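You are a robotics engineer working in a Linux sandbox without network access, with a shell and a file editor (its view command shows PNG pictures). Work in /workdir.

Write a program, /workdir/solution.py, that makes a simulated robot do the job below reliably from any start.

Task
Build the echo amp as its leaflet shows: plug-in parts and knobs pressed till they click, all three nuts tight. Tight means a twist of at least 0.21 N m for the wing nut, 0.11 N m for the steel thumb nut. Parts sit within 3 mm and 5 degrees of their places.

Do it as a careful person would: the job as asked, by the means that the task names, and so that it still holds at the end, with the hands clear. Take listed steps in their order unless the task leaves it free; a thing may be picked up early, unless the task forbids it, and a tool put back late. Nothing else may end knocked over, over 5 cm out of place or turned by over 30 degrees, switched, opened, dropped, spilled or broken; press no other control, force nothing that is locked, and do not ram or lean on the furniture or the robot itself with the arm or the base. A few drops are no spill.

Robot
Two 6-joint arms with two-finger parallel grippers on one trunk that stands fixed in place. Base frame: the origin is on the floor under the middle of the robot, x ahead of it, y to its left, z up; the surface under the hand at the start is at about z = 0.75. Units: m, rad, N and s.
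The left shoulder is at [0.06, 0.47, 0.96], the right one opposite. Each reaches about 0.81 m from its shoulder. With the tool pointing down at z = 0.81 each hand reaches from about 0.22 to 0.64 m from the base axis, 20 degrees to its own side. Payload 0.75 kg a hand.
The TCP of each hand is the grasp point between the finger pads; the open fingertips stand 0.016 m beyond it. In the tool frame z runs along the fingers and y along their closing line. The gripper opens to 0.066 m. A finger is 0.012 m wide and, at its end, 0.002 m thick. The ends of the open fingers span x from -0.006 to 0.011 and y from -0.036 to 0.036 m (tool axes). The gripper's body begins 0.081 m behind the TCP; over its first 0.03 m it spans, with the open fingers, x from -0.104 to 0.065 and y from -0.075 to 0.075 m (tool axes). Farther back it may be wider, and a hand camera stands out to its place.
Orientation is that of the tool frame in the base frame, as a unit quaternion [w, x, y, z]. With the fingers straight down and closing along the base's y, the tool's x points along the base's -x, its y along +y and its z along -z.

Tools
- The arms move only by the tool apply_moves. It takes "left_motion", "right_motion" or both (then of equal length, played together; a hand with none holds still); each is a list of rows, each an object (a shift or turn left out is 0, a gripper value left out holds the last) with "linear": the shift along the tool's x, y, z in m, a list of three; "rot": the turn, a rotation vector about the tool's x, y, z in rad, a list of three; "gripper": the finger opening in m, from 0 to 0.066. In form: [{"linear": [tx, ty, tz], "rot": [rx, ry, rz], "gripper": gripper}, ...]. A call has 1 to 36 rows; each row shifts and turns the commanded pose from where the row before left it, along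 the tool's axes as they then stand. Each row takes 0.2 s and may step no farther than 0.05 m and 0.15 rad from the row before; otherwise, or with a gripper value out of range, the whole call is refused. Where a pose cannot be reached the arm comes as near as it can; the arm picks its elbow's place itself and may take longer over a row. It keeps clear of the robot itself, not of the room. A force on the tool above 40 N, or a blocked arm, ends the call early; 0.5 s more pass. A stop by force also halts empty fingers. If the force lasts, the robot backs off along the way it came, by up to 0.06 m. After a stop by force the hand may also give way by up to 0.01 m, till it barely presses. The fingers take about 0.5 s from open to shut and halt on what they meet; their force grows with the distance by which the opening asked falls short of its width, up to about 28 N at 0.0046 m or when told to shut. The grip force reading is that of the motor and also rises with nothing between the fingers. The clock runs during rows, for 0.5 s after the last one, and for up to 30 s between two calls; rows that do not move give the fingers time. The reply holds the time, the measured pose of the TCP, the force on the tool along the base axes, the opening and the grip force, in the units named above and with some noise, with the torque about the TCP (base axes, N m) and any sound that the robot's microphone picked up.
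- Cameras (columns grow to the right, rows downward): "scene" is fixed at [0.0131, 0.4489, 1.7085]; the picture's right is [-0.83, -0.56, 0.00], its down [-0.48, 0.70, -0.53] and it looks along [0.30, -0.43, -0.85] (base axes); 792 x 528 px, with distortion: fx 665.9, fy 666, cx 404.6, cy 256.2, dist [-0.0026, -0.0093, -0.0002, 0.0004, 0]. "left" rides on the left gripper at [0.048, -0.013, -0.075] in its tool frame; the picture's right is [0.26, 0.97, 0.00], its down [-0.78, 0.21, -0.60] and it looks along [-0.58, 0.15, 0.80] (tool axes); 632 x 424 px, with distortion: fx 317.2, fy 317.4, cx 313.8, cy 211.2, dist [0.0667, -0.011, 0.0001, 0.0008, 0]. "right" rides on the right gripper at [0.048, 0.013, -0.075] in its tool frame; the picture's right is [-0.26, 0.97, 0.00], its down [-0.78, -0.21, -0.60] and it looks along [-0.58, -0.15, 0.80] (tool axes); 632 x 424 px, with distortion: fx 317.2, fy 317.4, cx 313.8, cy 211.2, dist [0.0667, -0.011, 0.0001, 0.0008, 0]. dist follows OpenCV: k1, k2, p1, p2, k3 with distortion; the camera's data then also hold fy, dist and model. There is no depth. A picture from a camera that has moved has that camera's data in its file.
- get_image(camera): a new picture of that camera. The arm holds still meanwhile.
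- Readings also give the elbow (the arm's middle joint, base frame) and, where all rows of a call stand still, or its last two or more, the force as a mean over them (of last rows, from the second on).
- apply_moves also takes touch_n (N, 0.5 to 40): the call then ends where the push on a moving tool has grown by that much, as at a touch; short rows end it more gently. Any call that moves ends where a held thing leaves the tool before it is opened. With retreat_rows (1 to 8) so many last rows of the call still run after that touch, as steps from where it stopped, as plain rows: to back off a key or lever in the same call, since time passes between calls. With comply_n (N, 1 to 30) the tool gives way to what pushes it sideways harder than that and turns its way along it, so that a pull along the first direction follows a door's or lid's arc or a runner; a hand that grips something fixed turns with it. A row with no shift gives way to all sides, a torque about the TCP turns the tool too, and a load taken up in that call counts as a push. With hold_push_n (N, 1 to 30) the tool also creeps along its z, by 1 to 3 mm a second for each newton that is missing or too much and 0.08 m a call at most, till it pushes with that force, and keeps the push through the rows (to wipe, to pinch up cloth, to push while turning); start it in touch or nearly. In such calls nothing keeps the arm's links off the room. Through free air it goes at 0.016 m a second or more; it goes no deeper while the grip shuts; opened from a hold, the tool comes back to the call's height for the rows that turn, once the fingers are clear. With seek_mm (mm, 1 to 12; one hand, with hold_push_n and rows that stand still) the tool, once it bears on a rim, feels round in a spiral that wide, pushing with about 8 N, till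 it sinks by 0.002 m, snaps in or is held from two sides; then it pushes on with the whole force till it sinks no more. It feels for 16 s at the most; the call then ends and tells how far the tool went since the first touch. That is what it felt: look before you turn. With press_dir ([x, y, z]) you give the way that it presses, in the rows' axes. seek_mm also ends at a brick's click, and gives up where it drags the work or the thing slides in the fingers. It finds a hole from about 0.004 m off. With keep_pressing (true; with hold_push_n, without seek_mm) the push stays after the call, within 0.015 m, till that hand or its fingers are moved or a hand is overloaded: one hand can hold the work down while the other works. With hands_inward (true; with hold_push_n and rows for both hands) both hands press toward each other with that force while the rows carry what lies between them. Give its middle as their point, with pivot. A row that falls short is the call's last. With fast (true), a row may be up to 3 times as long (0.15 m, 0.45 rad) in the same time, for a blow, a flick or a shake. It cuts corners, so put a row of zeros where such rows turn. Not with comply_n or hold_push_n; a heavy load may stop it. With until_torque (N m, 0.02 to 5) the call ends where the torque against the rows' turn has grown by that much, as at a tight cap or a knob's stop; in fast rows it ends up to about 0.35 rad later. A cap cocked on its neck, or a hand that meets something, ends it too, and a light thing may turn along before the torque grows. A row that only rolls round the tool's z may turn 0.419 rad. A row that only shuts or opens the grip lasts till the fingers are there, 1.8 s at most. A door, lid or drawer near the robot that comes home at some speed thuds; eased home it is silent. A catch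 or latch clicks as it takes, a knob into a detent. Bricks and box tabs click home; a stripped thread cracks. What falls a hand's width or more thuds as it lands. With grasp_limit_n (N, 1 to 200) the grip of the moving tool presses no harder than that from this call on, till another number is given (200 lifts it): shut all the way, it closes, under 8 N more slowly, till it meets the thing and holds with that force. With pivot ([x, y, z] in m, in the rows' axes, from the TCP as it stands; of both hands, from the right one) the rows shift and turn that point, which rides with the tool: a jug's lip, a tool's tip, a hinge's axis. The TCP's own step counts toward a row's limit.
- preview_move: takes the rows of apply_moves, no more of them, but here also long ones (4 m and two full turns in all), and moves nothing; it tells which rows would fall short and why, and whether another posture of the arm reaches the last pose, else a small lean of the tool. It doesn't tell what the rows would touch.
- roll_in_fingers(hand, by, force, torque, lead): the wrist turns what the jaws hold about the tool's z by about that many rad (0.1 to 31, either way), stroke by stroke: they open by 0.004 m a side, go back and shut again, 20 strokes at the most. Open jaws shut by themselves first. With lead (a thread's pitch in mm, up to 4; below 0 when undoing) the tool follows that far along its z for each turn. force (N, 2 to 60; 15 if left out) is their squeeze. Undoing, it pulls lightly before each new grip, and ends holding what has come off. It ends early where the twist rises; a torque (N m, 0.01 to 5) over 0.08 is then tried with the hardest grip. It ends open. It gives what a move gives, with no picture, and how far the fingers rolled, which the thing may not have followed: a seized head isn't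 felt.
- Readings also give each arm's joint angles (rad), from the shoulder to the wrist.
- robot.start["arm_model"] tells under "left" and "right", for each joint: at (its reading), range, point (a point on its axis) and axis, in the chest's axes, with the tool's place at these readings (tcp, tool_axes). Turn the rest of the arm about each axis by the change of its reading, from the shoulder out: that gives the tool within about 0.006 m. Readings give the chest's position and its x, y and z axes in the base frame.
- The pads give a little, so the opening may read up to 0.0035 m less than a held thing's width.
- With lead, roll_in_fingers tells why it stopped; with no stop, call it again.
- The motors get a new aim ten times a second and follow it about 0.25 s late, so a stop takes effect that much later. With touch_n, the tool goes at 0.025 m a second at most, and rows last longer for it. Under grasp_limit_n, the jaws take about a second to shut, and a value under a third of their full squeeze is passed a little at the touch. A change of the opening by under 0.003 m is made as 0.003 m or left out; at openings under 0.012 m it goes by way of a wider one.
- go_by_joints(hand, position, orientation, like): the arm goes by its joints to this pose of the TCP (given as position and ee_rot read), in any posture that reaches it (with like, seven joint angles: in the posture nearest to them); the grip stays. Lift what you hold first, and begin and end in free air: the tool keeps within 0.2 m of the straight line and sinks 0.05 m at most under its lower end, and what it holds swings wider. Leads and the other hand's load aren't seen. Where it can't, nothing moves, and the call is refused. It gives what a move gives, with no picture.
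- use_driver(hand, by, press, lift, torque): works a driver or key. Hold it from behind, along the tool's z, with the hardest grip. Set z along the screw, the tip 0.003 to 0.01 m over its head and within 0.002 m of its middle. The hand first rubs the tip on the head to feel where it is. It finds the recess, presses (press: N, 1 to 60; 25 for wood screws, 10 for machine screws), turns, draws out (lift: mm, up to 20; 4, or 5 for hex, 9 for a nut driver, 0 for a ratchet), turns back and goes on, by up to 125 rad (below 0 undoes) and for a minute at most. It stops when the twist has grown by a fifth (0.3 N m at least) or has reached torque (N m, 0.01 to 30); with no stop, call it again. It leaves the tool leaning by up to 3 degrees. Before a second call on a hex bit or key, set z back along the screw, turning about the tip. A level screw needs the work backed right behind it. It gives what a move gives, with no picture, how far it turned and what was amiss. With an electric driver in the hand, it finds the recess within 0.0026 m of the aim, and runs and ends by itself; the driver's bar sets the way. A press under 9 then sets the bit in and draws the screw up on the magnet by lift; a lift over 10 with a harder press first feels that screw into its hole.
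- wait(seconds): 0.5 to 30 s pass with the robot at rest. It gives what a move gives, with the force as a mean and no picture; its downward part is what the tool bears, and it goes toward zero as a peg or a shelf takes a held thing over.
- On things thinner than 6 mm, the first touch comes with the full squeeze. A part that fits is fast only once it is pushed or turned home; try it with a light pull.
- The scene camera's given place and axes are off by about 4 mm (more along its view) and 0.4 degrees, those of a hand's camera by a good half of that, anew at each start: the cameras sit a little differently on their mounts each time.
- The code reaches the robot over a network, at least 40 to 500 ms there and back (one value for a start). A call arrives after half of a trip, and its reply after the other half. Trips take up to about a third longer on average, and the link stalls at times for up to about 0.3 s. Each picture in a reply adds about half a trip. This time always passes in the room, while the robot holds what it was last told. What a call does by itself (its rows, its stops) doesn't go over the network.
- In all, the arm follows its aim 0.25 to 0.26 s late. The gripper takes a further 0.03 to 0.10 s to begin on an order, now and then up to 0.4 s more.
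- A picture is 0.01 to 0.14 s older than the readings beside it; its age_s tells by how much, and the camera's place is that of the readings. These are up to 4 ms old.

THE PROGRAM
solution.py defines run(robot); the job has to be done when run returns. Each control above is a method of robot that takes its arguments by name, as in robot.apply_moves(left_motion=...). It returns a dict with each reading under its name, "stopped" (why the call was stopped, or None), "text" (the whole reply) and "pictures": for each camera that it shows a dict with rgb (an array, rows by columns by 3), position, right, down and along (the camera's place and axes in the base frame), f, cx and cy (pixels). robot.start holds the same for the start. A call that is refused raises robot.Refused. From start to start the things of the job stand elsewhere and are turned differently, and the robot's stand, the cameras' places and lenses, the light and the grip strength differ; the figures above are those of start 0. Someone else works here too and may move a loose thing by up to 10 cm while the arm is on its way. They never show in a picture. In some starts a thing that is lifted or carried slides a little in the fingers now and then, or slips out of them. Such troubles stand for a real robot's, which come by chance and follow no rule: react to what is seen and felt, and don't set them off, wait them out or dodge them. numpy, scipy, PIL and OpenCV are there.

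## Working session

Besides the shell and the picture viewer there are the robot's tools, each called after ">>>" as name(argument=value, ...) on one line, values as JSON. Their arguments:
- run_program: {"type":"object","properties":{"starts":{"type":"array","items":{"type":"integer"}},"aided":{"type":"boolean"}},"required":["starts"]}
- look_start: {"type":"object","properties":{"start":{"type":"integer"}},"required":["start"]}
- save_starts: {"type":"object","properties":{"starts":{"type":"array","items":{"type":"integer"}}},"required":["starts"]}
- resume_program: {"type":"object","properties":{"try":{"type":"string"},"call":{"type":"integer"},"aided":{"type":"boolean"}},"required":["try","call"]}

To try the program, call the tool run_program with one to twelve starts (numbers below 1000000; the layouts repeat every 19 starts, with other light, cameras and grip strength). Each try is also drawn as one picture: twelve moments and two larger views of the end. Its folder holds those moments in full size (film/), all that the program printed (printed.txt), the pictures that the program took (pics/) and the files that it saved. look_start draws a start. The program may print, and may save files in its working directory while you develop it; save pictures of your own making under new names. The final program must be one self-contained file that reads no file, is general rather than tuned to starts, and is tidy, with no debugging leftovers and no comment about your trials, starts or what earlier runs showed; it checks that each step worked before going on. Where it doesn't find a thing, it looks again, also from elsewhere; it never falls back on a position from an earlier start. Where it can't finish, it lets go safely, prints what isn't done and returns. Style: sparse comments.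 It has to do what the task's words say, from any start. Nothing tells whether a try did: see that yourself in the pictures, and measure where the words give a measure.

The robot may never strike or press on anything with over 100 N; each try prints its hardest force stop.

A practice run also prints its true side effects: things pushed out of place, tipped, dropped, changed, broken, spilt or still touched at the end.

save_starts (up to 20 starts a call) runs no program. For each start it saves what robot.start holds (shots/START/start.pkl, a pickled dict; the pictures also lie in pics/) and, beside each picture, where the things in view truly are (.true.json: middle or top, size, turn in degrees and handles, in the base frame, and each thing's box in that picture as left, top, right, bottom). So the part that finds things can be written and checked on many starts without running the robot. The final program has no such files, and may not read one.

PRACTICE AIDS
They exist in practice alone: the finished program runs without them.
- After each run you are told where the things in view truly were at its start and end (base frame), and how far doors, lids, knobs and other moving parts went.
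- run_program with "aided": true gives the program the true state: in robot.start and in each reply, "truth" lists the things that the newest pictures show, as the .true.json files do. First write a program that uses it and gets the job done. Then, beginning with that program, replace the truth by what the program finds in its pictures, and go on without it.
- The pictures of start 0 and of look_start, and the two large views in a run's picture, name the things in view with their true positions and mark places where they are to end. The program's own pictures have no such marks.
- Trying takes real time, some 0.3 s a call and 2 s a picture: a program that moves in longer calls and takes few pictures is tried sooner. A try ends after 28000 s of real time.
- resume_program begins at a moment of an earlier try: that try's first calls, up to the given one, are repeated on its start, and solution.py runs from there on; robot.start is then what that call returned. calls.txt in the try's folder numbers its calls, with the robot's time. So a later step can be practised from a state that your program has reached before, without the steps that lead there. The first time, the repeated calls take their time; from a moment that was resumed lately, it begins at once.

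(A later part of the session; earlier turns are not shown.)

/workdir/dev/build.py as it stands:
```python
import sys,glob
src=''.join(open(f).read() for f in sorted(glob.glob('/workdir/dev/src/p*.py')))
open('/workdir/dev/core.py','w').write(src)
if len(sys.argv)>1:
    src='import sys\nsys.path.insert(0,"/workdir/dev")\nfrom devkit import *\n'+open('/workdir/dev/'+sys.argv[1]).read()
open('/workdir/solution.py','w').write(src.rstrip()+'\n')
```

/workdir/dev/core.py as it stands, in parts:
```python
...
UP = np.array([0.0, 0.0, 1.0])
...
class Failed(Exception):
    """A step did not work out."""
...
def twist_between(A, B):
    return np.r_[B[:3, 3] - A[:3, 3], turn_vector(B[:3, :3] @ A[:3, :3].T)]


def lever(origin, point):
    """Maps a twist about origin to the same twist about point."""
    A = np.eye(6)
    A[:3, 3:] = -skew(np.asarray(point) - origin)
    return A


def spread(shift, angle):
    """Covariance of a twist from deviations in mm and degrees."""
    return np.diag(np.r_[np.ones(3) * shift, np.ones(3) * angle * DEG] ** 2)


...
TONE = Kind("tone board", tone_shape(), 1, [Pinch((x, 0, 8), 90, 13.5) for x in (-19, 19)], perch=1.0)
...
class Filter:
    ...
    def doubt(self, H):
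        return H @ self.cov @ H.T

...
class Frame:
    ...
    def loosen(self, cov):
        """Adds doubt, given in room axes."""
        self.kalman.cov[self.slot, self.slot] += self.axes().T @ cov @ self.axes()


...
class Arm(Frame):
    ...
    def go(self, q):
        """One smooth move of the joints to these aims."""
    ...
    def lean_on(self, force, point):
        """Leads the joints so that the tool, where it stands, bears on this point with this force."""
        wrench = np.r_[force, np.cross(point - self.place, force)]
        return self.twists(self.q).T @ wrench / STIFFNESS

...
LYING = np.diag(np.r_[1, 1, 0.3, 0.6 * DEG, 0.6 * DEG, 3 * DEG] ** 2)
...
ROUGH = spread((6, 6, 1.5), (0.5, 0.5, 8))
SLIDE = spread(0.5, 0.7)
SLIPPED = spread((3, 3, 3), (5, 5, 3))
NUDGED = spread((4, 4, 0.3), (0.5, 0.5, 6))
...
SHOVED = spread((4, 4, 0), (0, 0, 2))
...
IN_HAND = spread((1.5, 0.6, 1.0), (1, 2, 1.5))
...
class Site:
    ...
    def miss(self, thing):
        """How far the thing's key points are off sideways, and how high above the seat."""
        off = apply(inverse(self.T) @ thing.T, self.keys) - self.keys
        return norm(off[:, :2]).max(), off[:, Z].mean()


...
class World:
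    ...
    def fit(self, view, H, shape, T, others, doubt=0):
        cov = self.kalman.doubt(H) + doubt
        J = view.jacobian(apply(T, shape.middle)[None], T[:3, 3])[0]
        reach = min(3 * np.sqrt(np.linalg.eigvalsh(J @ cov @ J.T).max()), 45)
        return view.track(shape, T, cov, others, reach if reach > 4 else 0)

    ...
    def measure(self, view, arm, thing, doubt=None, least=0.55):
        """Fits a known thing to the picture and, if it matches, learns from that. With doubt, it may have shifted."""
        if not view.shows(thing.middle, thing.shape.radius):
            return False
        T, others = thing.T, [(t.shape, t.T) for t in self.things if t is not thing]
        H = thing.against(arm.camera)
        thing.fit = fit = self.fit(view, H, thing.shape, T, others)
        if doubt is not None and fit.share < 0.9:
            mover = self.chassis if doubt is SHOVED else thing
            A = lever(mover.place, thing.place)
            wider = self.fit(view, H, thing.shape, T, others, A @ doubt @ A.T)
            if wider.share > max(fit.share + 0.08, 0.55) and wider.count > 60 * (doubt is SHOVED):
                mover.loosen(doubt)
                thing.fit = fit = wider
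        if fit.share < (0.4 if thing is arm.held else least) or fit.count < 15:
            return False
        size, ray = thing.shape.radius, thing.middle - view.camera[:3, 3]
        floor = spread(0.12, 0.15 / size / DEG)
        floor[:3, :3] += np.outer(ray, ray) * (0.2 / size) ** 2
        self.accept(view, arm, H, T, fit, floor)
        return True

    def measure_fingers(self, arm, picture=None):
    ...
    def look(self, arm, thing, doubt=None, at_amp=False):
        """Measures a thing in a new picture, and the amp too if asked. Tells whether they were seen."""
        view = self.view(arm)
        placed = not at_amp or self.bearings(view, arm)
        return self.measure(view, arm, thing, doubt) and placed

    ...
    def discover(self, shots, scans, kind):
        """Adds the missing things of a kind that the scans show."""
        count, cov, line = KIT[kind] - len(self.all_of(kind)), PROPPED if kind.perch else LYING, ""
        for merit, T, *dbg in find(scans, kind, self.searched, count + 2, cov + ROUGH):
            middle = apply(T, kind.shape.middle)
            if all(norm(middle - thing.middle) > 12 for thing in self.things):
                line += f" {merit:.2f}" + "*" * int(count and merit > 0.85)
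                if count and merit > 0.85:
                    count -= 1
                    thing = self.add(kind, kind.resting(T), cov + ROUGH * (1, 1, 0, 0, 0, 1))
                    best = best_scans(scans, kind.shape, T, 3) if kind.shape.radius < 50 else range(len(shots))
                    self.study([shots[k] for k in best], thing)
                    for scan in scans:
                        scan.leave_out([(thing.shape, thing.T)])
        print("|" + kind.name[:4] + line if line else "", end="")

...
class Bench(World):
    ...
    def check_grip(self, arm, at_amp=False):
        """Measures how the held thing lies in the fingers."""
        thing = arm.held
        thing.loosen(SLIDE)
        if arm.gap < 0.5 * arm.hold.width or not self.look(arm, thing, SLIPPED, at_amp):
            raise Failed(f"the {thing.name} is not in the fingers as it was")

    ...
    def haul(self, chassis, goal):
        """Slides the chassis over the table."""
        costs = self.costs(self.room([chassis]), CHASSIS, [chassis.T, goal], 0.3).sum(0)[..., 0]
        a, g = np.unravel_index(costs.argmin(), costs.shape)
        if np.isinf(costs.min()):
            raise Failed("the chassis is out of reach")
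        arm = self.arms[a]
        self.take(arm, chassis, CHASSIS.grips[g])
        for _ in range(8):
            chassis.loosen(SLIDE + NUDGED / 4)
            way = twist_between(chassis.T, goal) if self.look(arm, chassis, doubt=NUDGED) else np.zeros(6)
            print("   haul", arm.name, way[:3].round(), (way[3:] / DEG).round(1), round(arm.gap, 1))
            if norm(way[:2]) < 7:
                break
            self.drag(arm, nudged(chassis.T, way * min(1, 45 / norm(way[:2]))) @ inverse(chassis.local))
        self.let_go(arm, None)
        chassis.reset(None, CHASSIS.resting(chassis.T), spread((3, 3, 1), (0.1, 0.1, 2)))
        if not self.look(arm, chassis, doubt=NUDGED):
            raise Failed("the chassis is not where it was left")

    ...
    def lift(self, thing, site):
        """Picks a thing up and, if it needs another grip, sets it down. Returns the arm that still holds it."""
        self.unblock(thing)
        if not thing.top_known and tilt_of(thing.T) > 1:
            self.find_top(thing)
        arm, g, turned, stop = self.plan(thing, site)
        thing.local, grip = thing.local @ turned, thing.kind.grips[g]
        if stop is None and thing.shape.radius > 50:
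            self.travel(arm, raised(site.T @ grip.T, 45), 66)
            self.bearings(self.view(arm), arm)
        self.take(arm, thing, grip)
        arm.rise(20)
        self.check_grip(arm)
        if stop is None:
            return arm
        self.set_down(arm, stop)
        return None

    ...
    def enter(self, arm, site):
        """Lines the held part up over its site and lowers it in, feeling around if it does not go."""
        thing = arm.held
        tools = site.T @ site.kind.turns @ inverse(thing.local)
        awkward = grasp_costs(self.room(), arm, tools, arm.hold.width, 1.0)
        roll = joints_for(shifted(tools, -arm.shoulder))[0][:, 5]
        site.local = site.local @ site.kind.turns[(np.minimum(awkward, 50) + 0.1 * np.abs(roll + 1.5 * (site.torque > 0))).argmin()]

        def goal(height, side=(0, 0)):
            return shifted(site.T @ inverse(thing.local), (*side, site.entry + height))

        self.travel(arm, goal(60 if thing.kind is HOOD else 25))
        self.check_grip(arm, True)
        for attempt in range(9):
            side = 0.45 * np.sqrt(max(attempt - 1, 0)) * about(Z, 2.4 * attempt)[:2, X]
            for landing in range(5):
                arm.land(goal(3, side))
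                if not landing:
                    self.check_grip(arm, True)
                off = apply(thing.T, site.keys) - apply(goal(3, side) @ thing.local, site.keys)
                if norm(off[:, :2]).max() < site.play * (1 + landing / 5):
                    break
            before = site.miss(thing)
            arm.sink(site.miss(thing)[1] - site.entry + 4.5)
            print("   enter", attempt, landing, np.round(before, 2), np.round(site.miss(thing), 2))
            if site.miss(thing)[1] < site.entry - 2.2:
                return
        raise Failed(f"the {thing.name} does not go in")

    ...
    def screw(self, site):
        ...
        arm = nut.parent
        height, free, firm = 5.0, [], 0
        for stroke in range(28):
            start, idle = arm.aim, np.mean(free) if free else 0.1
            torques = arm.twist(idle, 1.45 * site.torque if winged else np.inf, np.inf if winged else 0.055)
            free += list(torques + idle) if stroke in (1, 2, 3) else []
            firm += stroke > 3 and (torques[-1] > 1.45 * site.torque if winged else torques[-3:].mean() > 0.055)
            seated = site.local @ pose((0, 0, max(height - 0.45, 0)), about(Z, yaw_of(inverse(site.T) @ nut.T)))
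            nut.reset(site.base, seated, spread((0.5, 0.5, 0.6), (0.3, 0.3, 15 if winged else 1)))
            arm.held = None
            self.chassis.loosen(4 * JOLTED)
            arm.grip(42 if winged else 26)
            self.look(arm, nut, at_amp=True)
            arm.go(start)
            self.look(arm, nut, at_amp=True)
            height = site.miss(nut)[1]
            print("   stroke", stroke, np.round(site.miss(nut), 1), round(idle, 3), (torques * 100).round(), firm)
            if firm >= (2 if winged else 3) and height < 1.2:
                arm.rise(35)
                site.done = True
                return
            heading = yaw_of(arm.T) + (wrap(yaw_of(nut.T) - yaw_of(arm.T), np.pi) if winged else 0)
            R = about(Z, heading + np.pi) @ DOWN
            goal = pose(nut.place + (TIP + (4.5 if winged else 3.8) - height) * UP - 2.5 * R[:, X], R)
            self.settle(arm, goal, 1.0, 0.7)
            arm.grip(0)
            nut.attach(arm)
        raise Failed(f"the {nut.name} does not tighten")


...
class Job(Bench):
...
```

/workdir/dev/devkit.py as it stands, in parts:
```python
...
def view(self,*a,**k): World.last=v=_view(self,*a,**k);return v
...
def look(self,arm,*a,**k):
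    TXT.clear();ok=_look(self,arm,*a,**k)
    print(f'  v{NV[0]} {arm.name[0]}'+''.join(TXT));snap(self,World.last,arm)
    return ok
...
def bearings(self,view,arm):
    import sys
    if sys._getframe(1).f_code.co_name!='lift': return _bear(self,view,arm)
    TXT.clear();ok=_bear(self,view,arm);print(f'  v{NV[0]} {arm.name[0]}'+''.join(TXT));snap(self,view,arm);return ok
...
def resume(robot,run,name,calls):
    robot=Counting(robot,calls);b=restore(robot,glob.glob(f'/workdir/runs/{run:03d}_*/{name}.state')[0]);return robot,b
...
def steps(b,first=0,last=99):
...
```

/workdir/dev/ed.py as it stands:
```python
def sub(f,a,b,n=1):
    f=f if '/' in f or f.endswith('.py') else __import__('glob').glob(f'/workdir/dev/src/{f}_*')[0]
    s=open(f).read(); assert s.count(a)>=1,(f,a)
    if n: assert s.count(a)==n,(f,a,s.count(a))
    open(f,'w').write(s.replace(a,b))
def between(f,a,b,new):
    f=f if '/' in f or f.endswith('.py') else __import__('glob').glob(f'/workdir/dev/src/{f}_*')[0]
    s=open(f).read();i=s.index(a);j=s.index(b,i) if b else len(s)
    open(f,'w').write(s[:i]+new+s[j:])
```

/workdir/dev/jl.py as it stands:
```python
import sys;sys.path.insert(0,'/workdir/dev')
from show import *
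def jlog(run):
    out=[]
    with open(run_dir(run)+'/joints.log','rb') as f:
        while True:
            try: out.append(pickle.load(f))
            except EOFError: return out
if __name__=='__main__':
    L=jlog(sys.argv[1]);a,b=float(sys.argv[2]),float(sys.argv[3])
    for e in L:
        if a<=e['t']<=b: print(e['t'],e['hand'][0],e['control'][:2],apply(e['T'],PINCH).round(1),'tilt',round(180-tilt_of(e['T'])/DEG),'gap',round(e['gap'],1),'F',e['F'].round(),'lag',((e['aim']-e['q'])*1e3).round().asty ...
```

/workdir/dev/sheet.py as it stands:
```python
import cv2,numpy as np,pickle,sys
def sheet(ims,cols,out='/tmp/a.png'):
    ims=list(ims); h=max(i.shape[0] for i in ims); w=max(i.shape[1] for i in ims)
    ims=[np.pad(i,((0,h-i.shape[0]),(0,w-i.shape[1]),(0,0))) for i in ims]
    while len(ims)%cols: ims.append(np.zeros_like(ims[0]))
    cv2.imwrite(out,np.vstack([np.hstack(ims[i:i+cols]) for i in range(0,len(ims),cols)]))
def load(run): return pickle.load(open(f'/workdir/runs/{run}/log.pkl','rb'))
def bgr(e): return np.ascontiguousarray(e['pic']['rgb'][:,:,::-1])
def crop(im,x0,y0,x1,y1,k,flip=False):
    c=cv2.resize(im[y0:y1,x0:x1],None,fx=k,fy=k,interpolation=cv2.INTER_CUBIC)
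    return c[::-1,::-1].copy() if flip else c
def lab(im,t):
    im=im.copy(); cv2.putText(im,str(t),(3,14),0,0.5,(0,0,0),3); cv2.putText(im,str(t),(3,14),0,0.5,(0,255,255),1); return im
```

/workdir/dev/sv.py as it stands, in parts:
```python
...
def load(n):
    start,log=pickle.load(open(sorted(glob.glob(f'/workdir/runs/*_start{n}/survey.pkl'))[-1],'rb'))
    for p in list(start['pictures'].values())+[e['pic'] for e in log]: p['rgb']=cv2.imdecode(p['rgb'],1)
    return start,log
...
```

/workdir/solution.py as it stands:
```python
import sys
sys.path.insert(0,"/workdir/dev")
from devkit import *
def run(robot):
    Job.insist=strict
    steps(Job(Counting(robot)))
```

```bash
cd /workdir/dev; sed -n 1,200p /workdir/runs/047_start0/printed.txt | cut -c1-150 | grep -v SAVED
```

```text
|hood 1.54* 0.47 0.32|main 1.40* 0.23 0.20|tone 1.32* 0.19 0.18|ring 1.39* 0.18 0.10|heat 1.51* 0.78 0.68|clam 1.75* 0.71 0.68|blue 1.05* 0.48 0.46|re
   berth [-140.   30.    0.] 6.9 stay 112.0 ['clamp disc']
PLAN clamp disc left grip 0 16 tilt 0 at [309. -33. 750.] stop (array([340., 320., 750.]), 0) cost 3.9 0.1s
  v0 l|clamp 0.96/124 1.6 1.0
  v1 l|clamp 0.96/116 0.4 0.6
  v2 l|clamp 0.96/104 0.6 0.6
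  v3 l|clamp 0.98/106 0.1 0.3
  v4 l|clamp 0.94/126 0.1 0.2
  v5 r|chass 0.91/581 0.8 0.1
  v6 r|chass 0.92/314 0.3 0.1
  v7 r|chass 0.92/216 1.0 0.1
   haul right [-140.   31.   -0.] [-0.2 -0.1 -0.1] 7.7
  v8 r|chass 0.62/143 1.5 0.5
   haul right [-71.  10.   1.] [-0.1 -1.3 -1.7] 7.7
  v9 r|chass 0.95/211 3.4 1.1
   haul right [-11.  -2.   0.] [-0.2 -0.4 -1.2] 7.7
  v10 r|chass 0.96/213 0.7 0.9
   haul right [-5.  3. -0.] [-0.1 -0.2 -0. ] 7.7
  v11 r|chass 0.96/539 0.5 0.2
   berth [0. 0. 0.] 3.7 stay 3.7 []
===== 2 ring transformer
PLAN ring transformer left grip 0 56 tilt 0 at [348. 148. 750.] stop None cost 0.0 0.0s
  v12 l|ring  0.90/102 1.1 0.8
  v13 l|ring  0.93/109 0.1 0.4
  v14 l|ring  0.83/99 1.4 0.3
  v15 l|chass 0.95/265 1.3 0.2|ring  0.94/112 0.3 0.5
  v16 l|chass 0.99/292 0.7 0.1|ring  0.99/117 0.1 0.1
   enter 0 1 [ 0.2 48.2] [ 1.19 41.88]
   seat [1.23 1.45]
  v17 l|chass 0.97/383 0.5 0.1|ring  0.98/110 0.7 0.1
   left True [0.67 0.08]
===== 3 clamp disc
PLAN clamp disc left grip 0 16 tilt 0 at [339. 320. 750.] stop None cost 0.0 0.0s
  v18 l|clamp 0.96/131 0.3 0.2
  v19 l|clamp 0.88/112 0.2 0.2
  v20 l|clamp 0.95/103 1.1 0.8
  v21 l|chass 0.98/230 0.4 0.1|clamp 0.88/95 0.5 0.5
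  v22 l|chass 0.97/178 0.2 0.0|clamp 0.89/99 0.3 0.2
   enter 0 1 [ 0.23 22.21] [ 0.28 15.49]
   seat [0.43 1.34]
  v23 l|chass 0.94/367 0.3 0.0|clamp 0.98/126 0.7 0.1
   left True [ 0.66 -0.02]
===== 4 wing nut
PLAN wing nut left grip 0 13 tilt 0 at [398. 390. 750.] stop None cost 0.3 0.0s
  v24 l|wing  0.78/102 1.3 0.5
  v25 l|wing  0.75/100 0.1 0.2
  v26 l|wing  0.90/109 0.9 1.6
  v27 l|chass 0.95/302 0.5 0.1|wing  0.87/101 0.3 0.9
  v28 l|chass 0.95/286 0.1 0.1|wing  0.85/83 0.3 0.4
   enter 0 0 [ 0.59 12.8 ] [0.08 8.35]
  v29 l|chass 0.85/540 0.1 0.1|wing  0.83/93 0.4 1.5
  v30 l|chass 0.95/247 0.6 0.1|wing  0.84/90 0.5 0.3
   stroke 0 [0.  5.2] 0.1 [-9.  3. -1. -8. -1. -2.  2.] 0
  v31 l|chass NO 0.47/311 0.0 0.0|wing  0.62/62 5.3 1.0
  v32 l|chass 0.94/240 0.9 1.2|wing  0.77/86 0.5 0.9
   stroke 1 [0.  5.1] 0.1 [-0.  8.  6. -2. -2.  5.  1.] 0
  v33 l|chass NO 0.45/303 0.0 0.0|wing  0.61/62 5.2 0.5
  v34 l|chass 0.94/240 0.6 1.1|wing  0.76/83 0.3 0.4
   stroke 2 [0.1 4.6] 0.123 [ 1.  2.  5.  3.  1. -3.  3.] 0
  v35 l|chass 0.60/380 2.1 0.4|wing  0.66/71 1.2 0.5
  v36 l|chass 0.94/234 0.7 0.4|wing  0.71/77 0.3 0.5
   stroke 3 [0.7 3.9] 0.133 [-9. -4.  1. -3. -8. -5. -1.] 0
  v37 l|chass 0.64/409 2.8 1.0|wing  0.87/97 1.4 1.7
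  v38 l|chass 0.93/233 0.6 0.3|wing  0.84/91 0.4 0.1
   stroke 4 [0.8 3.1] 0.119 [-4. -0.  2.  2. -2. -1. -3.] 0
  v39 l|chass 0.61/388 2.8 0.6|wing  0.91/98 1.4 0.5
  v40 l|chass 0.94/240 0.5 0.3|wing  0.82/92 0.5 0.7
   stroke 5 [0.9 2.6] 0.119 [-1.  2. -1.  2.  1. -2. -6.] 0
  v41 l|chass 0.58/373 2.1 0.1|wing  0.62/63 1.3 2.4
  v42 l|chass 0.92/239 1.2 1.0|wing  0.59/59 0.5 0.4
   stroke 6 [1.  2.2] 0.119 [-3. -3.  3. -2. -2. -4. -9.] 0
  v43 l|chass NO 0.50/319 0.0 0.0|wing  0.61/55 3.6 1.2
  v44 l|chass 0.93/250 1.2 1.2|wing  0.69/71 0.5 0.6
   stroke 7 [0.2 2.3] 0.119 [-1. -1.  3.  0. -2. -4. -8.] 0
  v45 l|chass 0.87/539 2.5 0.6|wing  0.92/94 0.2 2.8
  v46 l|chass 0.94/244 0.4 0.0|wing  0.82/80 0.1 0.1
   stroke 8 [0.1 1.6] 0.119 [-3. -0.  1.  4.  2. -4. -4.] 0
  v47 l|chass 0.56/340 1.9 0.2|wing  0.68/66 1.1 1.0
  v48 l|chass 0.91/242 0.6 0.4|wing  0.75/75 0.4 1.1
   stroke 9 [0.7 1. ] 0.119 [-14.  -5.  -2.   1.  -8.  -3. -11.] 0
  v49 l|chass 0.57/366 3.5 0.8|wing  0.64/63 1.5 0.7
  v50 l|chass 0.90/225 1.1 0.5|wing  0.73/69 0.6 0.9
   stroke 10 [1.  0.4] 0.119 [-1. -1. -0.  2. -5. -3. -1.] 0
  v51 l|chass NO 0.54/356 0.0 0.0|wing  0.80/66 4.3 3.0
  v52 l|chass 0.95/237 1.0 0.9|wing  0.83/86 0.1 0.1
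   stroke 11 [ 0.3 -0.3] 0.119 [-0.  7. -0. -6. -1. -4. -2.] 0
  v53 l|chass 0.89/156 2.5 0.0|wing  NO 0.40/40 0.0 0.0
  v54 l|chass 0.95/250 0.2 0.1|wing  NO 0.50/50 0.0 0.0
   stroke 12 [0. 0.] 0.119 [ 7.  7. 25. 26. 30. 28. 34.] 1
  v55 l|chass 0.89/461 0.2 0.1|wing  NO 0.54/52 0.0 0.0
  v56 l|chass 0.86/516 0.2 0.1|wing  NO 0.46/38 0.0 0.0
   stroke 13 [0. 0.] 0.119 [37.] 2
===== 5 tone board
PLAN tone board right grip 0 13.5 tilt 0 at [ 513. -317.  750.] stop None cost 0.0 0.0s
  v57 r|chass 0.95/586 0.9 0.1
  v58 r|tone  0.97/475 0.8 0.1
  v59 r|tone  0.96/446 0.2 0.0
  v60 r|tone  0.93/258 0.7 0.4
  v61 r|chass 0.98/114 0.2 0.0|tone  0.84/241 0.1 0.1
  v62 r|chass 0.97/119 0.4 0.0|tone  0.84/245 0.1 0.1
   enter 0 1 [ 0.47 10.58] [0.3 4.2]
   seat [0.48 0.77]
  v63 r|chass 0.96/293 0.2 0.0|tone  0.92/451 0.6 0.4|tone  0.92/451 0.1 0.0
   left True [0.51 0.21]
===== 6 main board
PLAN main board right grip 52 56.0 tilt 8 at [ 514. -231.  761.] stop None cost 7.4 0.6s
  v64 r|chass 0.82/357 0.2 0.1|tone  0.81/164 0.2 0.0
  v65 r|main  0.82/567 0.1 0.1
  v66 r|main  0.81/563 0.2 0.1
  v67 r|main  0.74/515 0.8 1.3
  v68 r|chass 0.90/38 0.1 0.0|tone  0.85/121 0.4 0.0|main  0.76/528 0.0 0.1
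  v69 r|chass 0.86/48 0.2 0.0|tone  0.93/43 0.0 0.0|main  0.75/525 0.0 0.1
   enter 0 2 [ 0.5  11.27] [0.8  4.15]
   seat [1.   1.24]
  v70 r|main  0.84/595 0.3 0.3|chass 0.88/201 0.2 0.1|tone  0.83/129 0.0 0.0|main  0.84/593 0.1 0.1
   left True [0.3  0.16]
===== 7 fuse
  v71 r top fuse [-0.21] 0.88
PLAN fuse right grip 18 19.0 tilt 0 at [ 593. -380.  752.] stop (array([ 497., -394.,  752.]), 90) cost 10.8 1.2s
  v72 r|fuse 0.82/77 0.2 0.1
  v73 r|fuse 0.95/92 0.2 0.0
  v74 r|fuse 0.99/70 0.7 1.7
  v75 r|fuse 0.77/55 0.3 0.4
  v76 r|fuse 0.85/80 1.4 0.8
PLAN fuse right grip 27 19.0 tilt 40 at [ 499. -395.  752.] stop (array([ 490., -390.,  750.]), 0) cost 7.8 1.3s
  v77 r|fuse 1.00/90 0.2 0.2
  v78 r|fuse 0.93/84 0.1 0.1
  v79 r|fuse 0.93/65 0.5 3.1
  v80 r|fuse 0.89/62 0.6 3.0
  v81 r|fuse 0.96/108 1.9 0.7
PLAN fuse right grip 0 19.0 tilt 0 at [ 490. -392.  750.] stop None cost 0.0 0.0s
  v82 r|fuse 0.98/80 0.5 0.2
  v83 r|fuse 0.86/75 0.1 0.0
  v84 r|fuse 0.75/63 0.7 0.3
  v85 r|main  0.82/533 0.3 0.0|chass 0.93/132 0.1 0.0|fuse 0.75/62 0.4 0.3
  v86 r|main  0.70/370 0.2 0.0|chass 0.71/116 0.0 0.0|fuse 0.75/62 0.3 0.1
   enter 0 1 [0.67 6.59] [0.2  0.77]
   press 7 [ 6.4  9.3 15.1] -0.7 
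    #524 go t=654.6  ['heard: snap']
   press 10 [ 3.6  4.9 15.2] -1.5 heard: snap
   seat [ 1.1  -0.98]
  v87 r|main  0.77/545 0.2 0.2|chass 0.94/166 0.0 0.1|fuse 0.91/56 0.2 0.1
   left True [ 0.17 -0.  ]
===== 8 relay
PLAN relay right grip 0 15 tilt 0 at [ 313. -351.  750.] stop None cost 0.0 0.0s
  v88 r|relay 0.98/97 0.3 0.4
  v89 r|relay 0.99/81 0.2 0.5
  v90 r|relay 0.74/73 0.6 1.1
  v91 r|main  0.80/496 0.2 0.0|chass 0.96/148 0.1 0.0|relay 0.80/79 0.1 0.3
  v92 r|main  0.67/337 0.2 0.0|chass 1.00/59 0.0 0.0|relay 0.94/94 0.3 2.4
   enter 0 0 [0.12 5.7 ] [0.53 3.39]
  v93 r|main  0.73/372 0.1 0.0|chass 1.00/61 0.0 0.0|relay 0.92/91 0.1 0.1
   enter 1 2 [0.58 8.05] [0.58 3.12]
  v94 r|main  0.68/338 0.5 0.1|chass 1.00/58 0.2 0.0|relay 0.91/89 0.1 0.1
   enter 2 1 [0.7  9.15] [0.74 0.54]
    #563 go t=694.5  ['heard: snap']
   press 7 [ 2.6  4.3 13. ] -0.9 heard: snap
   seat [ 0.92 -0.55]
  v95 r|main  0.77/480 0.7 0.3|chass 0.96/196 0.2 0.1|relay 1.00/88 0.9 0.2
   left True [0.86 0.01]
===== 9 capacitor
  v96 r top capacitor [-0.39] 0.82
PLAN capacitor right grip 34 16.0 tilt 48 at [ 378. -217.  758.] stop (array([ 500., -400.,  750.]), 0) cost 8.2 2.1s
  v97 r|capac 0.93/119 0.5 0.2
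  v98 r|capac 0.83/97 0.1 0.1
  v99 r|capac 0.98/94 0.5 0.1
  v100 r|capac 0.95/92 0.2 0.1
  v101 r|capac 0.85/87 1.2 0.1
PLAN capacitor right grip 1 16.0 tilt 8 at [ 501. -400.  750.] stop None cost 0.5 0.0s
  v102 r|capac 0.92/95 0.4 0.1
  v103 r|capac 0.87/96 0.1 0.0
  v104 r|capac 0.99/101 0.8 0.2
  v105 r|main  0.82/367 0.3 0.0|chass 0.88/249 0.2 0.0|tone  0.80/133 0.3 0.0|capac 0.70/78 0.3 0.1
  v106 r|main  0.86/300 0.2 0.0|chass 0.79/223 0.2 0.1|tone  0.75/95 0.1 0.0|capac 0.65/78 0.2 0.2
   enter 0 2 [0.33 7.73] [1.88 4.45]
  v107 r|main  0.81/289 0.9 0.1|chass 0.77/217 0.3 0.0|tone  0.75/95 0.1 0.0|capac 0.66/80 0.2 0.1
   enter 1 0 [0.51 6.02] [0.37 1.59]
    #622 go t=771.3  ['heard: snap']
   press 7 [ 8.8 14.9 14.6] -1.3 heard: snap
   seat [0.67 0.11]
  v108 r|main  0.84/461 0.2 0.1|chass 0.77/239 0.3 0.2|tone  0.83/303 0.1 0.0|capac 0.86/78 0.2 0.0
   left True [0.23 0.  ]
===== 10 capacitor
  v109 r top capacitor [-0.79] 0.80
PLAN capacitor right grip 22 16.0 tilt 0 at [ 467. -506.  757.] stop (array([ 489., -419.,  758.]), 90) cost 11.1 2.3s
  v110 r|capac 0.98/91 0.3 0.1
  v111 r|capac 0.99/107 0.1 0.1
  v112 r|capac 0.95/110 0.7 1.6
  v113 r|capac 0.91/107 0.0 0.1
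  v114 r|capac 0.75/77 1.4 0.5
```

```bash
cd /workdir/dev; python3 show.py 47 c 148 149 150 151 152 153 142 155 156; python3 jl.py 47 1000 1030
```

```text
1001.4 r ap [346.6 -14.  816.6] tilt 1 gap 4.7 F [1. 3. 4.] lag [-5 -5 -9  1  4 -4] red module 
1002.7 r go [350.4 -12.5 820.3] tilt 2 gap 4.7 F [ -8. -12.  -1.] lag [  3 -13 -18  -8   1   5] red module 
1003.6 r go [351.  -15.1 796.3] tilt 1 gap 4.7 F [2. 3. 4.] lag [-1 -7  1  7 -3 -6] red module 
1004.9 r go [347.8 -14.  807. ] tilt 2 gap 4.7 F [ 1.  0. -7.] lag [  0 -41 -12  -4  -1   6] red module 
1005.9 r go [349.7 -14.  797.2] tilt 1 gap 4.7 F [1. 2. 3.] lag [-1 -4 -2  3  1 -4] red module 
1006.8 r go [349.4 -14.2 793.9] tilt 1 gap 4.7 F [ 0.  1. 11.] lag [-1  4 -5  2 -3 -5] red module 
1007.7 r go [348.6 -15.2 806.7] tilt 2 gap 4.7 F [-0.  0. -6.] lag [  2 -40 -16  -4   2   2] red module 
1008.6 r go [349.7 -14.2 797.3] tilt 1 gap 4.7 F [2. 3. 4.] lag [-2 -8  5  6 -7 -4] red module 
1009.9 r go [350.1 -13.5 793.5] tilt 1 gap 4.7 F [5. 6. 4.] lag [-2 -1  5  4 -9 -5] red module 
1010.8 r go [348.4 -15.1 807.1] tilt 2 gap 4.7 F [ 0.  0. -6.] lag [  2 -43  -9  -5  -4   5] red module 
1011.8 r go [349.7 -14.6 796.9] tilt 1 gap 4.7 F [2. 2. 4.] lag [ -2 -11   9   6 -11  -8] red module 
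1013.2 r go [349.3 -15.  805.8] tilt 4 gap 4.7 F [ 1.  0. -6.] lag [  2 -41 -13  -8   0   4] red module 
1014.1 r go [350.5 -15.  795.5] tilt 1 gap 4.7 F [2. 4. 4.] lag [-1 -8  3  4 -6 -3] red module 
1015.0 r go [350.3 -14.2 792.1] tilt 1 gap 4.7 F [ 2.  1. 10.] lag [ -1  -3   6   0 -13  -2] red module 
1016.0 r go [350.2 -14.  805.9] tilt 4 gap 4.7 F [-1. -0. -6.] lag [  2 -40 -14  -5   2   4] red module 
1016.9 r go [351.5 -14.3 796.3] tilt 1 gap 4.7 F [3. 3. 4.] lag [ 1 -7  4 -1 -8  5] red module 
1018.2 r go [352.1 -12.7 795.3] tilt 0 gap 4.7 F [ 2.  3. 15.] lag [  1   7   6  -2 -14   4] red module 
1019.2 r go [350.  -13.6 806.9] tilt 4 gap 4.7 F [-2. -4. -4.] lag [  1 -32 -17  -3   6   0] red module 
1020.1 r go [350.7 -14.  794.4] tilt 2 gap 4.7 F [1. 3. 5.] lag [-2 -7  5  5 -8 -7] red module 
1021.4 r go [351.9 -11.3 807.8] tilt 4 gap 4.7 F [11. 18. -2.] lag [  2 -38  -2  -5   2   5] red module 
1022.4 r go [350.6 -13.9 794. ] tilt 1 gap 4.7 F [2. 2. 5.] lag [-2 -4 -1  2 -2 -3] red module 
1023.3 r go [350.  -15.  802.7] tilt 4 gap 4.7 F [-0.  0. -7.] lag [  3 -40 -16  -8   4  10] red module 
1024.2 r go [351.5 -14.2 794.9] tilt 1 gap 4.7 F [-1. -0. 10.] lag [-2 -3  1  4 -3  1] red module 
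1025.1 r go [352.4 -12.5 795.2] tilt 1 gap 4.7 F [-2. -1. 17.] lag [ -1  11   6   1 -14   1] red module 
1026.0 r go [352.1 -16.1 801.8] tilt 5 gap 4.7 F [ 1.  0. -6.] lag [  2 -40 -16  -3   5   1] red module 
1027.0 r go [352.2 -14.2 795. ] tilt 1 gap 4.7 F [ 5.  8. 11.] lag [-3 -3  4  5 -8 -1] red module 
1028.3 r go [351.8 -16.  803.8] tilt 3 gap 4.7 F [ 1.  3. -7.] lag [  3 -40 -12  -3   0   5] red module 
1029.2 r go [351.2 -14.6 795.3] tilt 2 gap 4.7 F [0. 1. 8.] lag [-4 -2  1  8 -4 -5] red module 
```

View /tmp/a.png

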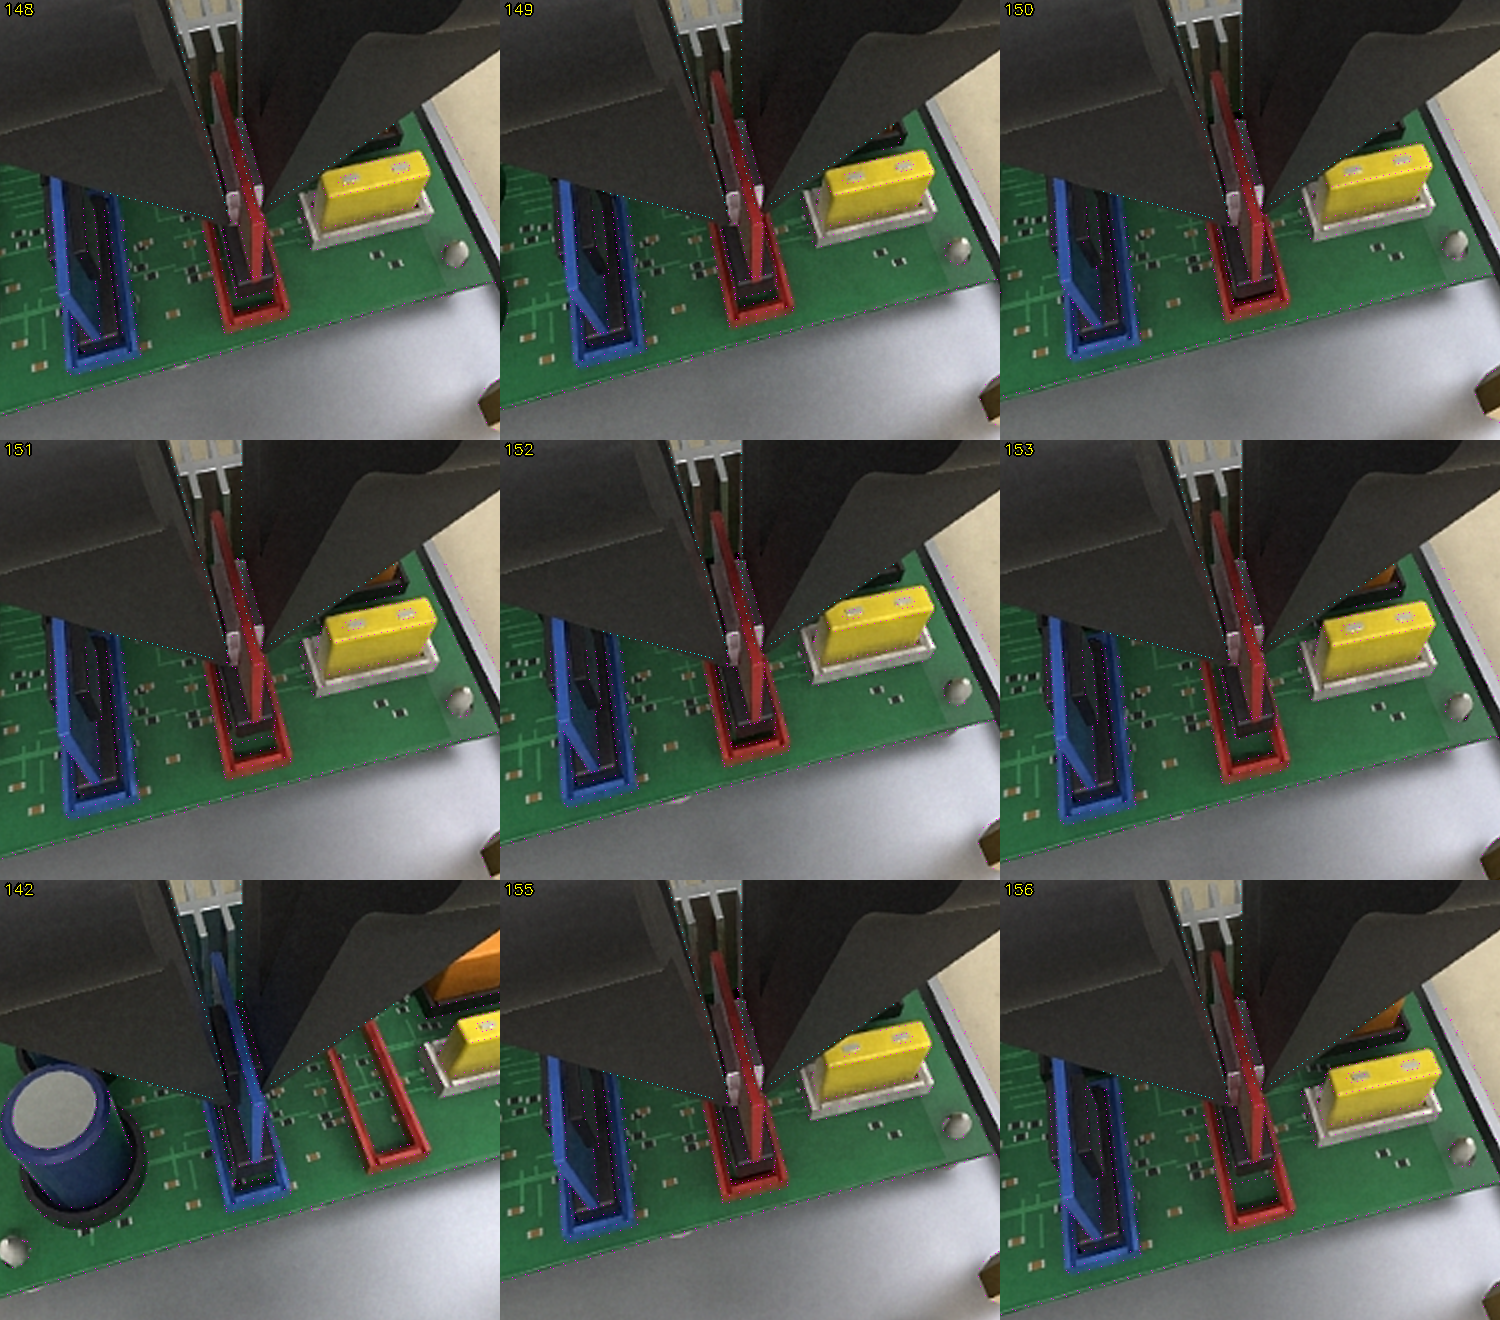

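```bash
cd /workdir; python3 - <<'E'
import json,glob,collections
d=collections.defaultdict(list)
for n in range(19):
    seen={}
    for f in glob.glob(f'shots/{n}/pics/*.true.json'):
        t=json.load(open(f)); t=t if isinstance(t,list) else t.get('things',t)
        for x in t: seen[(x['name'],tuple(x['centre']))]=x
    for x in seen.values(): d[x['name']].append((round(x['tilt']),round(x['centre'][2]*1000)))
for k,v in d.items(): print(k,dict(collections.Counter(v)))
E
sed -n 200,230p /workdir/runs/047_start0/printed.txt | cut -c1-150 | grep -v SAVED; grep SAVED runs/047_start0/printed.txt
```

```text
amplifier chassis {(0, 786): 19}
ring transformer {(0, 763): 19}
clamp disc {(0, 754): 19}
main board {(0, 764): 19}
tone board {(0, 772): 14, (1, 775): 1, (2, 775): 1, (0, 783): 1, (8, 779): 1, (4, 777): 1}
amplifier hood {(0, 795): 19}
wing nut {(0, 757): 19}
capacitor {(90, 758): 38}
heat sink {(90, 757): 19}
relay {(0, 758): 19}
blue player module {(0, 769): 19}
red radio module {(0, 769): 19}
flat fuse {(90, 753): 18}
steel thumb nut {(0, 755): 36, (5, 755): 1}
amplifier knob {(0, 758): 2}
  v114 r|capac 0.75/77 1.4 0.5
PLAN capacitor right grip 18 16.0 tilt 40 at [ 490. -420.  758.] stop (array([ 490., -400.,  750.]), 0) cost 8.1 2.0s
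  v115 r|capac 0.99/78 0.2 0.1
  v116 r|capac 0.99/83 0.2 0.1
  v117 r|capac 0.86/61 0.6 4.9
  v118 r|capac 0.82/58 0.4 0.8
  v119 r|capac 0.99/91 1.4 0.1
PLAN capacitor right grip 1 16.0 tilt 8 at [ 491. -399.  750.] stop None cost 0.3 0.1s
  v120 r|capac 0.95/97 0.2 0.1
  v121 r|capac 0.86/95 0.2 0.0
  v122 r|capac 0.99/101 0.4 0.3
  v123 r|main  0.75/449 0.4 0.1|chass 0.84/156 0.2 0.0|tone  0.69/116 0.1 0.0|capac 0.76/89 0.3 0.2
  v124 r|main  0.72/342 0.3 0.1|chass 0.84/116 0.1 0.0|tone  0.69/105 0.1 0.0|capac 0.79/89 0.2 0.2
   enter 0 1 [0.36 7.7 ] [1.19 4.  ]
  v125 r|main  0.72/333 1.1 0.1|chass 0.88/118 0.1 0.0|tone  0.67/107 0.1 0.0|capac 0.88/94 0.2 0.6
   enter 1 1 [0.1  7.17] [0.26 1.77]
    #697 go t=882.6  ['heard: snap']
   press 7 [ 7.3 13.9 15.6] -1.1 heard: snap
   seat [0.76 0.64]
  v126 r|main  0.73/441 0.3 0.2|chass 0.88/164 0.1 0.1|tone  0.76/226 0.1 0.0|capac 0.86/74 0.0 0.0
   left True [0.03 0.01]
===== 11 heat sink
PLAN heat sink right grip 43 40.0 tilt 48 at [ 584. -254.  757.] stop (array([ 520., -410.,  750.]), 0) cost 10.9 1.1s
  v127 r|heat  0.95/307 0.2 0.4
  v128 r|heat  0.96/390 0.2 0.1
  v129 r|heat  0.97/343 0.4 0.3
  v130 r|heat  0.96/312 0.1 0.1
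  v131 r|heat  0.93/275 0.9 0.1
PLAN heat sink right grip 9 14.0 tilt 0 at [ 520. -411.  750.] stop None cost 0.2 0.0s
  v132 r|heat  0.96/232 0.3 0.1
SAVED s1 call 60 t 107.7
SAVED s2 call 127 t 184.2
SAVED s3 call 156 t 218.7
SAVED s4 call 184 t 246.7
SAVED s5 call 394 t 493.3
SAVED s6 call 426 t 538.0
SAVED s7 call 456 t 570.3
SAVED s8 call 528 t 658.8
SAVED s9 call 567 t 698.3
SAVED s10 call 626 t 775.0
SAVED s11 call 701 t 886.0
SAVED s12 call 750 t 956.8
SAVED s13 call 776 t 983.6
SAVED fail call 848 t 1049.1
```

```bash
cd /workdir/dev; python3 - <<'E'
from ed import *
between('p8','        thing.fit = fit = self.fit(view, H, thing.shape, T, others)','        size, ray =','''        mover = self.chassis if doubt is SHOVED else thing
        thing.fit = fit = self.fit(view, H, thing.shape, T, others)
        if doubt is not None and fit.share < 0.9:
            A = lever(mover.place, thing.place)
            wider = self.fit(view, H, thing.shape, T, others, A @ doubt @ A.T)
            if wider.share > max(fit.share + 0.08, 0.55) and wider.count > 60 * (doubt is SHOVED):
                thing.fit = fit = wider
        if fit.share < (0.4 if thing is arm.held else least) or fit.count < 15:
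            return False
        step = twist_between(T, fit.T)
        surprise = (step @ fit.info @ step - 2 * np.trace(fit.info @ self.kalman.doubt(H))) / fit.count - 0.7
        if doubt is not None and surprise > 0:
            mover.loosen(doubt * min(surprise / 25, 1))
''')
sub('p8','PROPPED if kind.perch else LYING','PROPPED if kind is TONE else LYING')
sub('p9','''        thing.loosen(SLIDE)
        if arm.gap''','''        if arm.gap''')
sub('p9','chassis.loosen(SLIDE + NUDGED / 4)','chassis.loosen(NUDGED / 4 + IN_HAND / 4)')
sub('p8','SLIDE = spread(0.5, 0.7)\n','')
sub('p9','''            print("   enter", attempt, landing, np.round(before, 2), np.round(site.miss(thing), 2))
''','''            if site.miss(thing)[1] > site.entry - 2.2:
                print("   stuck", np.round(site.miss(thing), 2), arm.force)
                arm.go(arm.aim + arm.lean_on(-3 * UP, thing.place))
            print("   enter", attempt, landing, np.round(before, 2), np.round(site.miss(thing), 2), arm.force)
''')
sub('p9','''            self.look(arm, nut, at_amp=True)
            arm.go(start)''','''            if not stroke or height < 1.5:
                self.look(arm, nut, at_amp=True)
            arm.go(start)''')
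sub('p9','spread((0.5, 0.5, 0.6), (0.3','spread((0.3, 0.3, 0.5), (0.3')
sub('p9','- 2.5 * R[:, X], R)','- (2.5 if height < 0.7 else 0.8) * R[:, X], R)')
E
cat > e17.py <<'E'
def run(robot):
    Job.insist=strict
    robot,b=resume(robot,47,'s13',776)
    steps(b,13)
E
python3 build.py e17.py
```

```text
(no output)
```

>>> resume_program(try="047_start0", call=776)

```text
start 0: the program ran to its end; ended at 1041 s after 43 calls; force stops 0; side effects: am hood is still touched; am hood does not stay where it was left; picture: runs/048_start0/film.png
truly, at the start (base frame, m): amplifier chassis middle [0.466, -0.03, 0.786], turned -88.0 degrees; ring transformer middle [0.346, 0.15, 0.763], turned -51.0 degrees; clamp disc middle [0.307, -0.032, 0.754], turned -39.0 degrees; main board middle [0.513, -0.228, 0.764], turned -90.0 degrees; tone board middle [0.512, -0.314, 0.772], turned 0.0 degrees; amplifier hood middle [0.488, 0.214, 0.795], turned 89.0 degrees; wing nut middle [0.394, 0.392, 0.757], turned -120.0 degrees; capacitor middle [0.454, -0.504, 0.758], turned 93.0 degrees; capacitor middle [0.373, -0.202, 0.758], turned 28.0 degrees; heat sink middle [0.578, -0.266, 0.757], turned -21.0 degrees; relay middle [0.313, -0.348, 0.758], turned 6.0 degrees; blue player module middle [0.311, -0.207, 0.769], turned -108.0 degrees; red radio module middle [0.297, -0.25, 0.769], turned -108.0 degrees; flat fuse middle [0.597, -0.384, 0.753], turned 28.0 degrees; steel thumb nut middle [0.325, -0.513, 0.755], turned -107.0 degrees; steel thumb nut middle [0.387, -0.346, 0.755], turned -18.0 degrees
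truly, at the end (base frame, m): amplifier chassis middle [0.317, 0.03, 0.786], turned -76.0 degrees; amplifier hood middle [0.319, 0.03, 0.877], turned -75.0 degrees; steel thumb nut middle [0.325, -0.513, 0.755], turned -107.0 degrees; steel thumb nut middle [0.387, -0.346, 0.755], turned -18.0 degrees; amplifier knob middle [0.514, 0.354, 0.758], turned -56.0 degrees; amplifier knob middle [0.6, 0.216, 0.758], turned -84.0 degrees; amplifier knob middle [0.511, 0.402, 0.758], turned -126.0 degrees; short white lead middle [0.313, -0.585, 0.752]; short white lead middle [0.395, -0.585, 0.752]; short white lead middle [0.477, -0.585, 0.752]; narrow white plug middle [0.334, -0.671, 0.753], turned 93.0 degrees; wide white plug middle [0.292, -0.672, 0.754], turned -90.0 degrees; wide white plug middle [0.374, -0.672, 0.754], turned -90.0 degrees; amplifier leaflet middle [0.632, -0.028, 0.897], turned -90.0 degrees; narrow white plug middle [0.416, -0.671, 0.753], turned 93.0 degrees; module holder middle [0.296, -0.251, 0.754], turned -108.0 degrees
===== 13 red module
PLAN red module right grip 0 5 tilt 2 at [ 297. -252.  754.] stop None cost 0.0 0.0s
  v0 r|red m 0.90/174 0.6 1.0
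  v1 r|red m 0.83/171 0.2 0.3
  v2 r|red m 0.76/98 0.5 0.6
  v3 r|main  0.82/380 0.1 0.0|chass 0.86/134 0.1 0.0|red m 0.68/90 0.1 0.3
  v4 r|main  0.74/284 0.2 0.0|chass 0.63/110 0.2 0.0|red m 0.82/105 0.6 0.4
   enter 0 1 [0.45 7.43] [0.22 1.72] [1.6 2.7 7.5]
    #798 go t=1006.4  ['heard: snap']
   press 7 [ 5.3  8.8 17.5] -1.3 heard: snap
   seat [0.12 0.42]
  v5 r|main  0.78/448 0.4 0.0|chass 0.80/133 0.1 0.0|red m 0.86/166 0.3 0.2
   left True [0.25 0.05]
SAVED s14 call 802 t 1010.2
===== 14 hood
PLAN hood left grip 0 9 tilt 0 at [491. 211. 751.] stop None cost 0.0 0.0s
  v6 l|main  0.89/542 0.8 0.1|chass 0.84/209 0.2 0.0|tone  0.82/287 0.1 0.1
  v7 l|hood 0.95/93 0.8 0.1
  v8 l|hood 0.99/104 0.3 0.0
  v9 l|hood 0.93/54 1.2 0.4
  v10 l|hood 0.94/53 0.1 0.1
FAIL Failed('the hood is not in the fingers as it was') check_grip:1760 < enter:1926 < insert:1961 < fill:2116 < strict:139 < steps:134
SAVED fail call 819 t 1040.9
```

```bash
cd /workdir/dev; python3 show.py 48 F 6 7 9 10; grep -l "HOOD" e*.py
```

```text
e1.py
e10.py
e12.py
e14.py
e6.py
```

View /tmp/a.png

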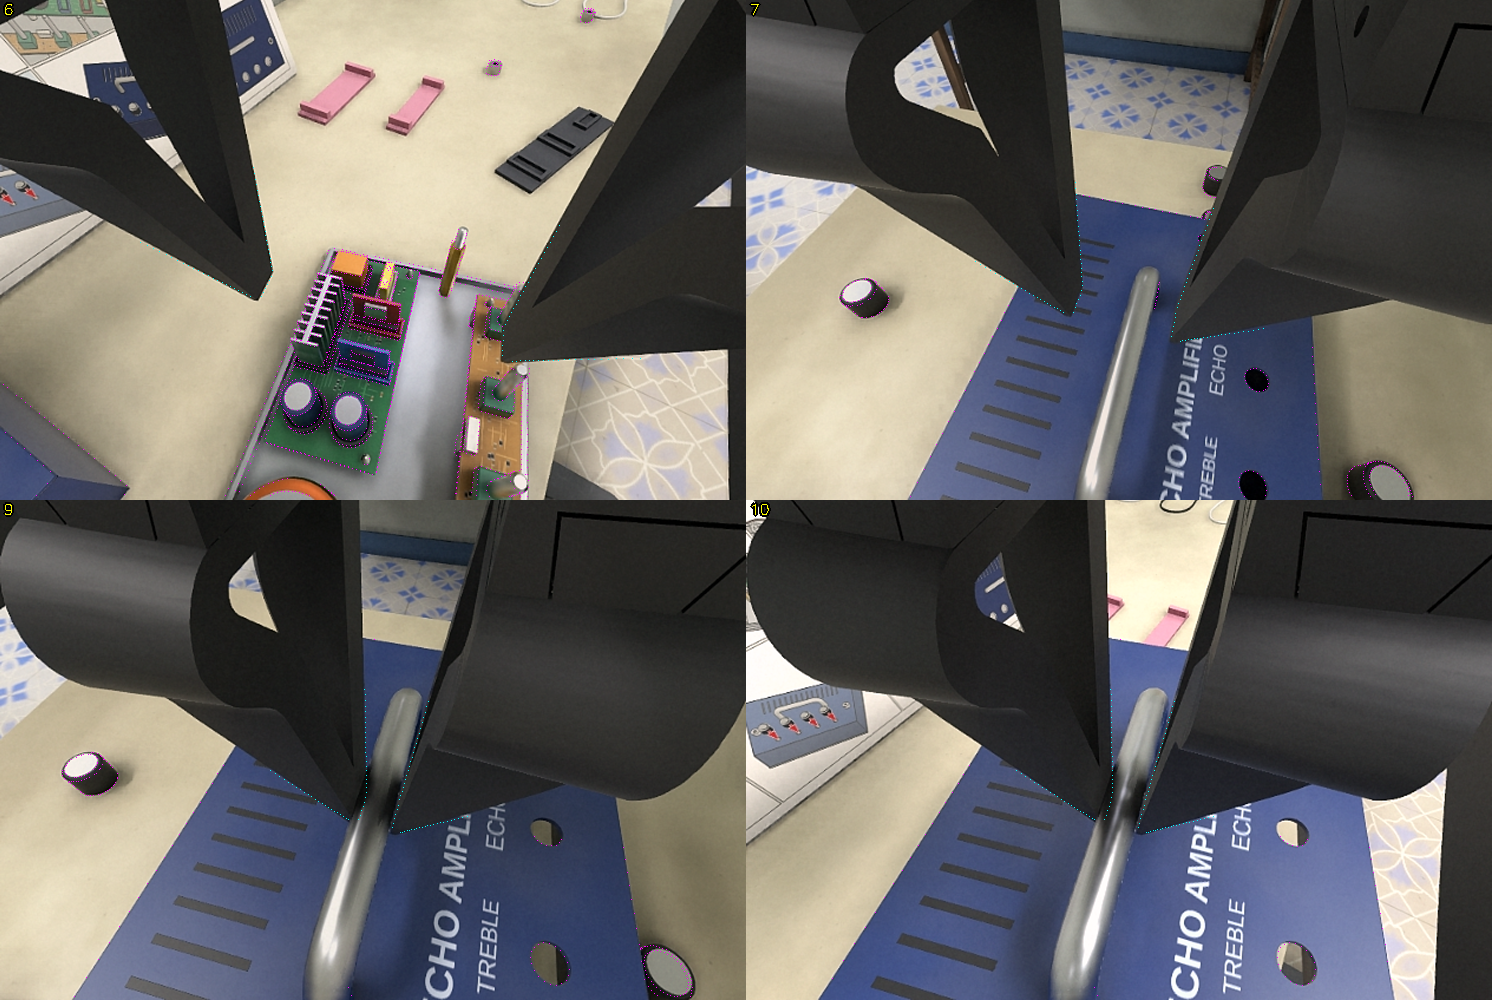

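```bash
cd /workdir/dev; python3 - <<'E'
from ed import *
sub('p8','''        """Measures a thing in a new picture, and the amp too if asked. Tells whether they were seen."""''','''        """Measures a thing in a new picture, and the amp too if asked. Tells whether they were seen; a large thing may hide the amp."""''')
sub('p8','placed = not at_amp or self.bearings(view, arm)','placed = not at_amp or self.bearings(view, arm) or thing.shape.radius > 50')
sub('p9','''            self.bearings(self.view(arm), arm)
''','''            if not self.bearings(self.view(arm), arm):
                raise Failed("the amp is not where it was")
''')
E
python3 build.py e17.py
```

```text
(no output)
```

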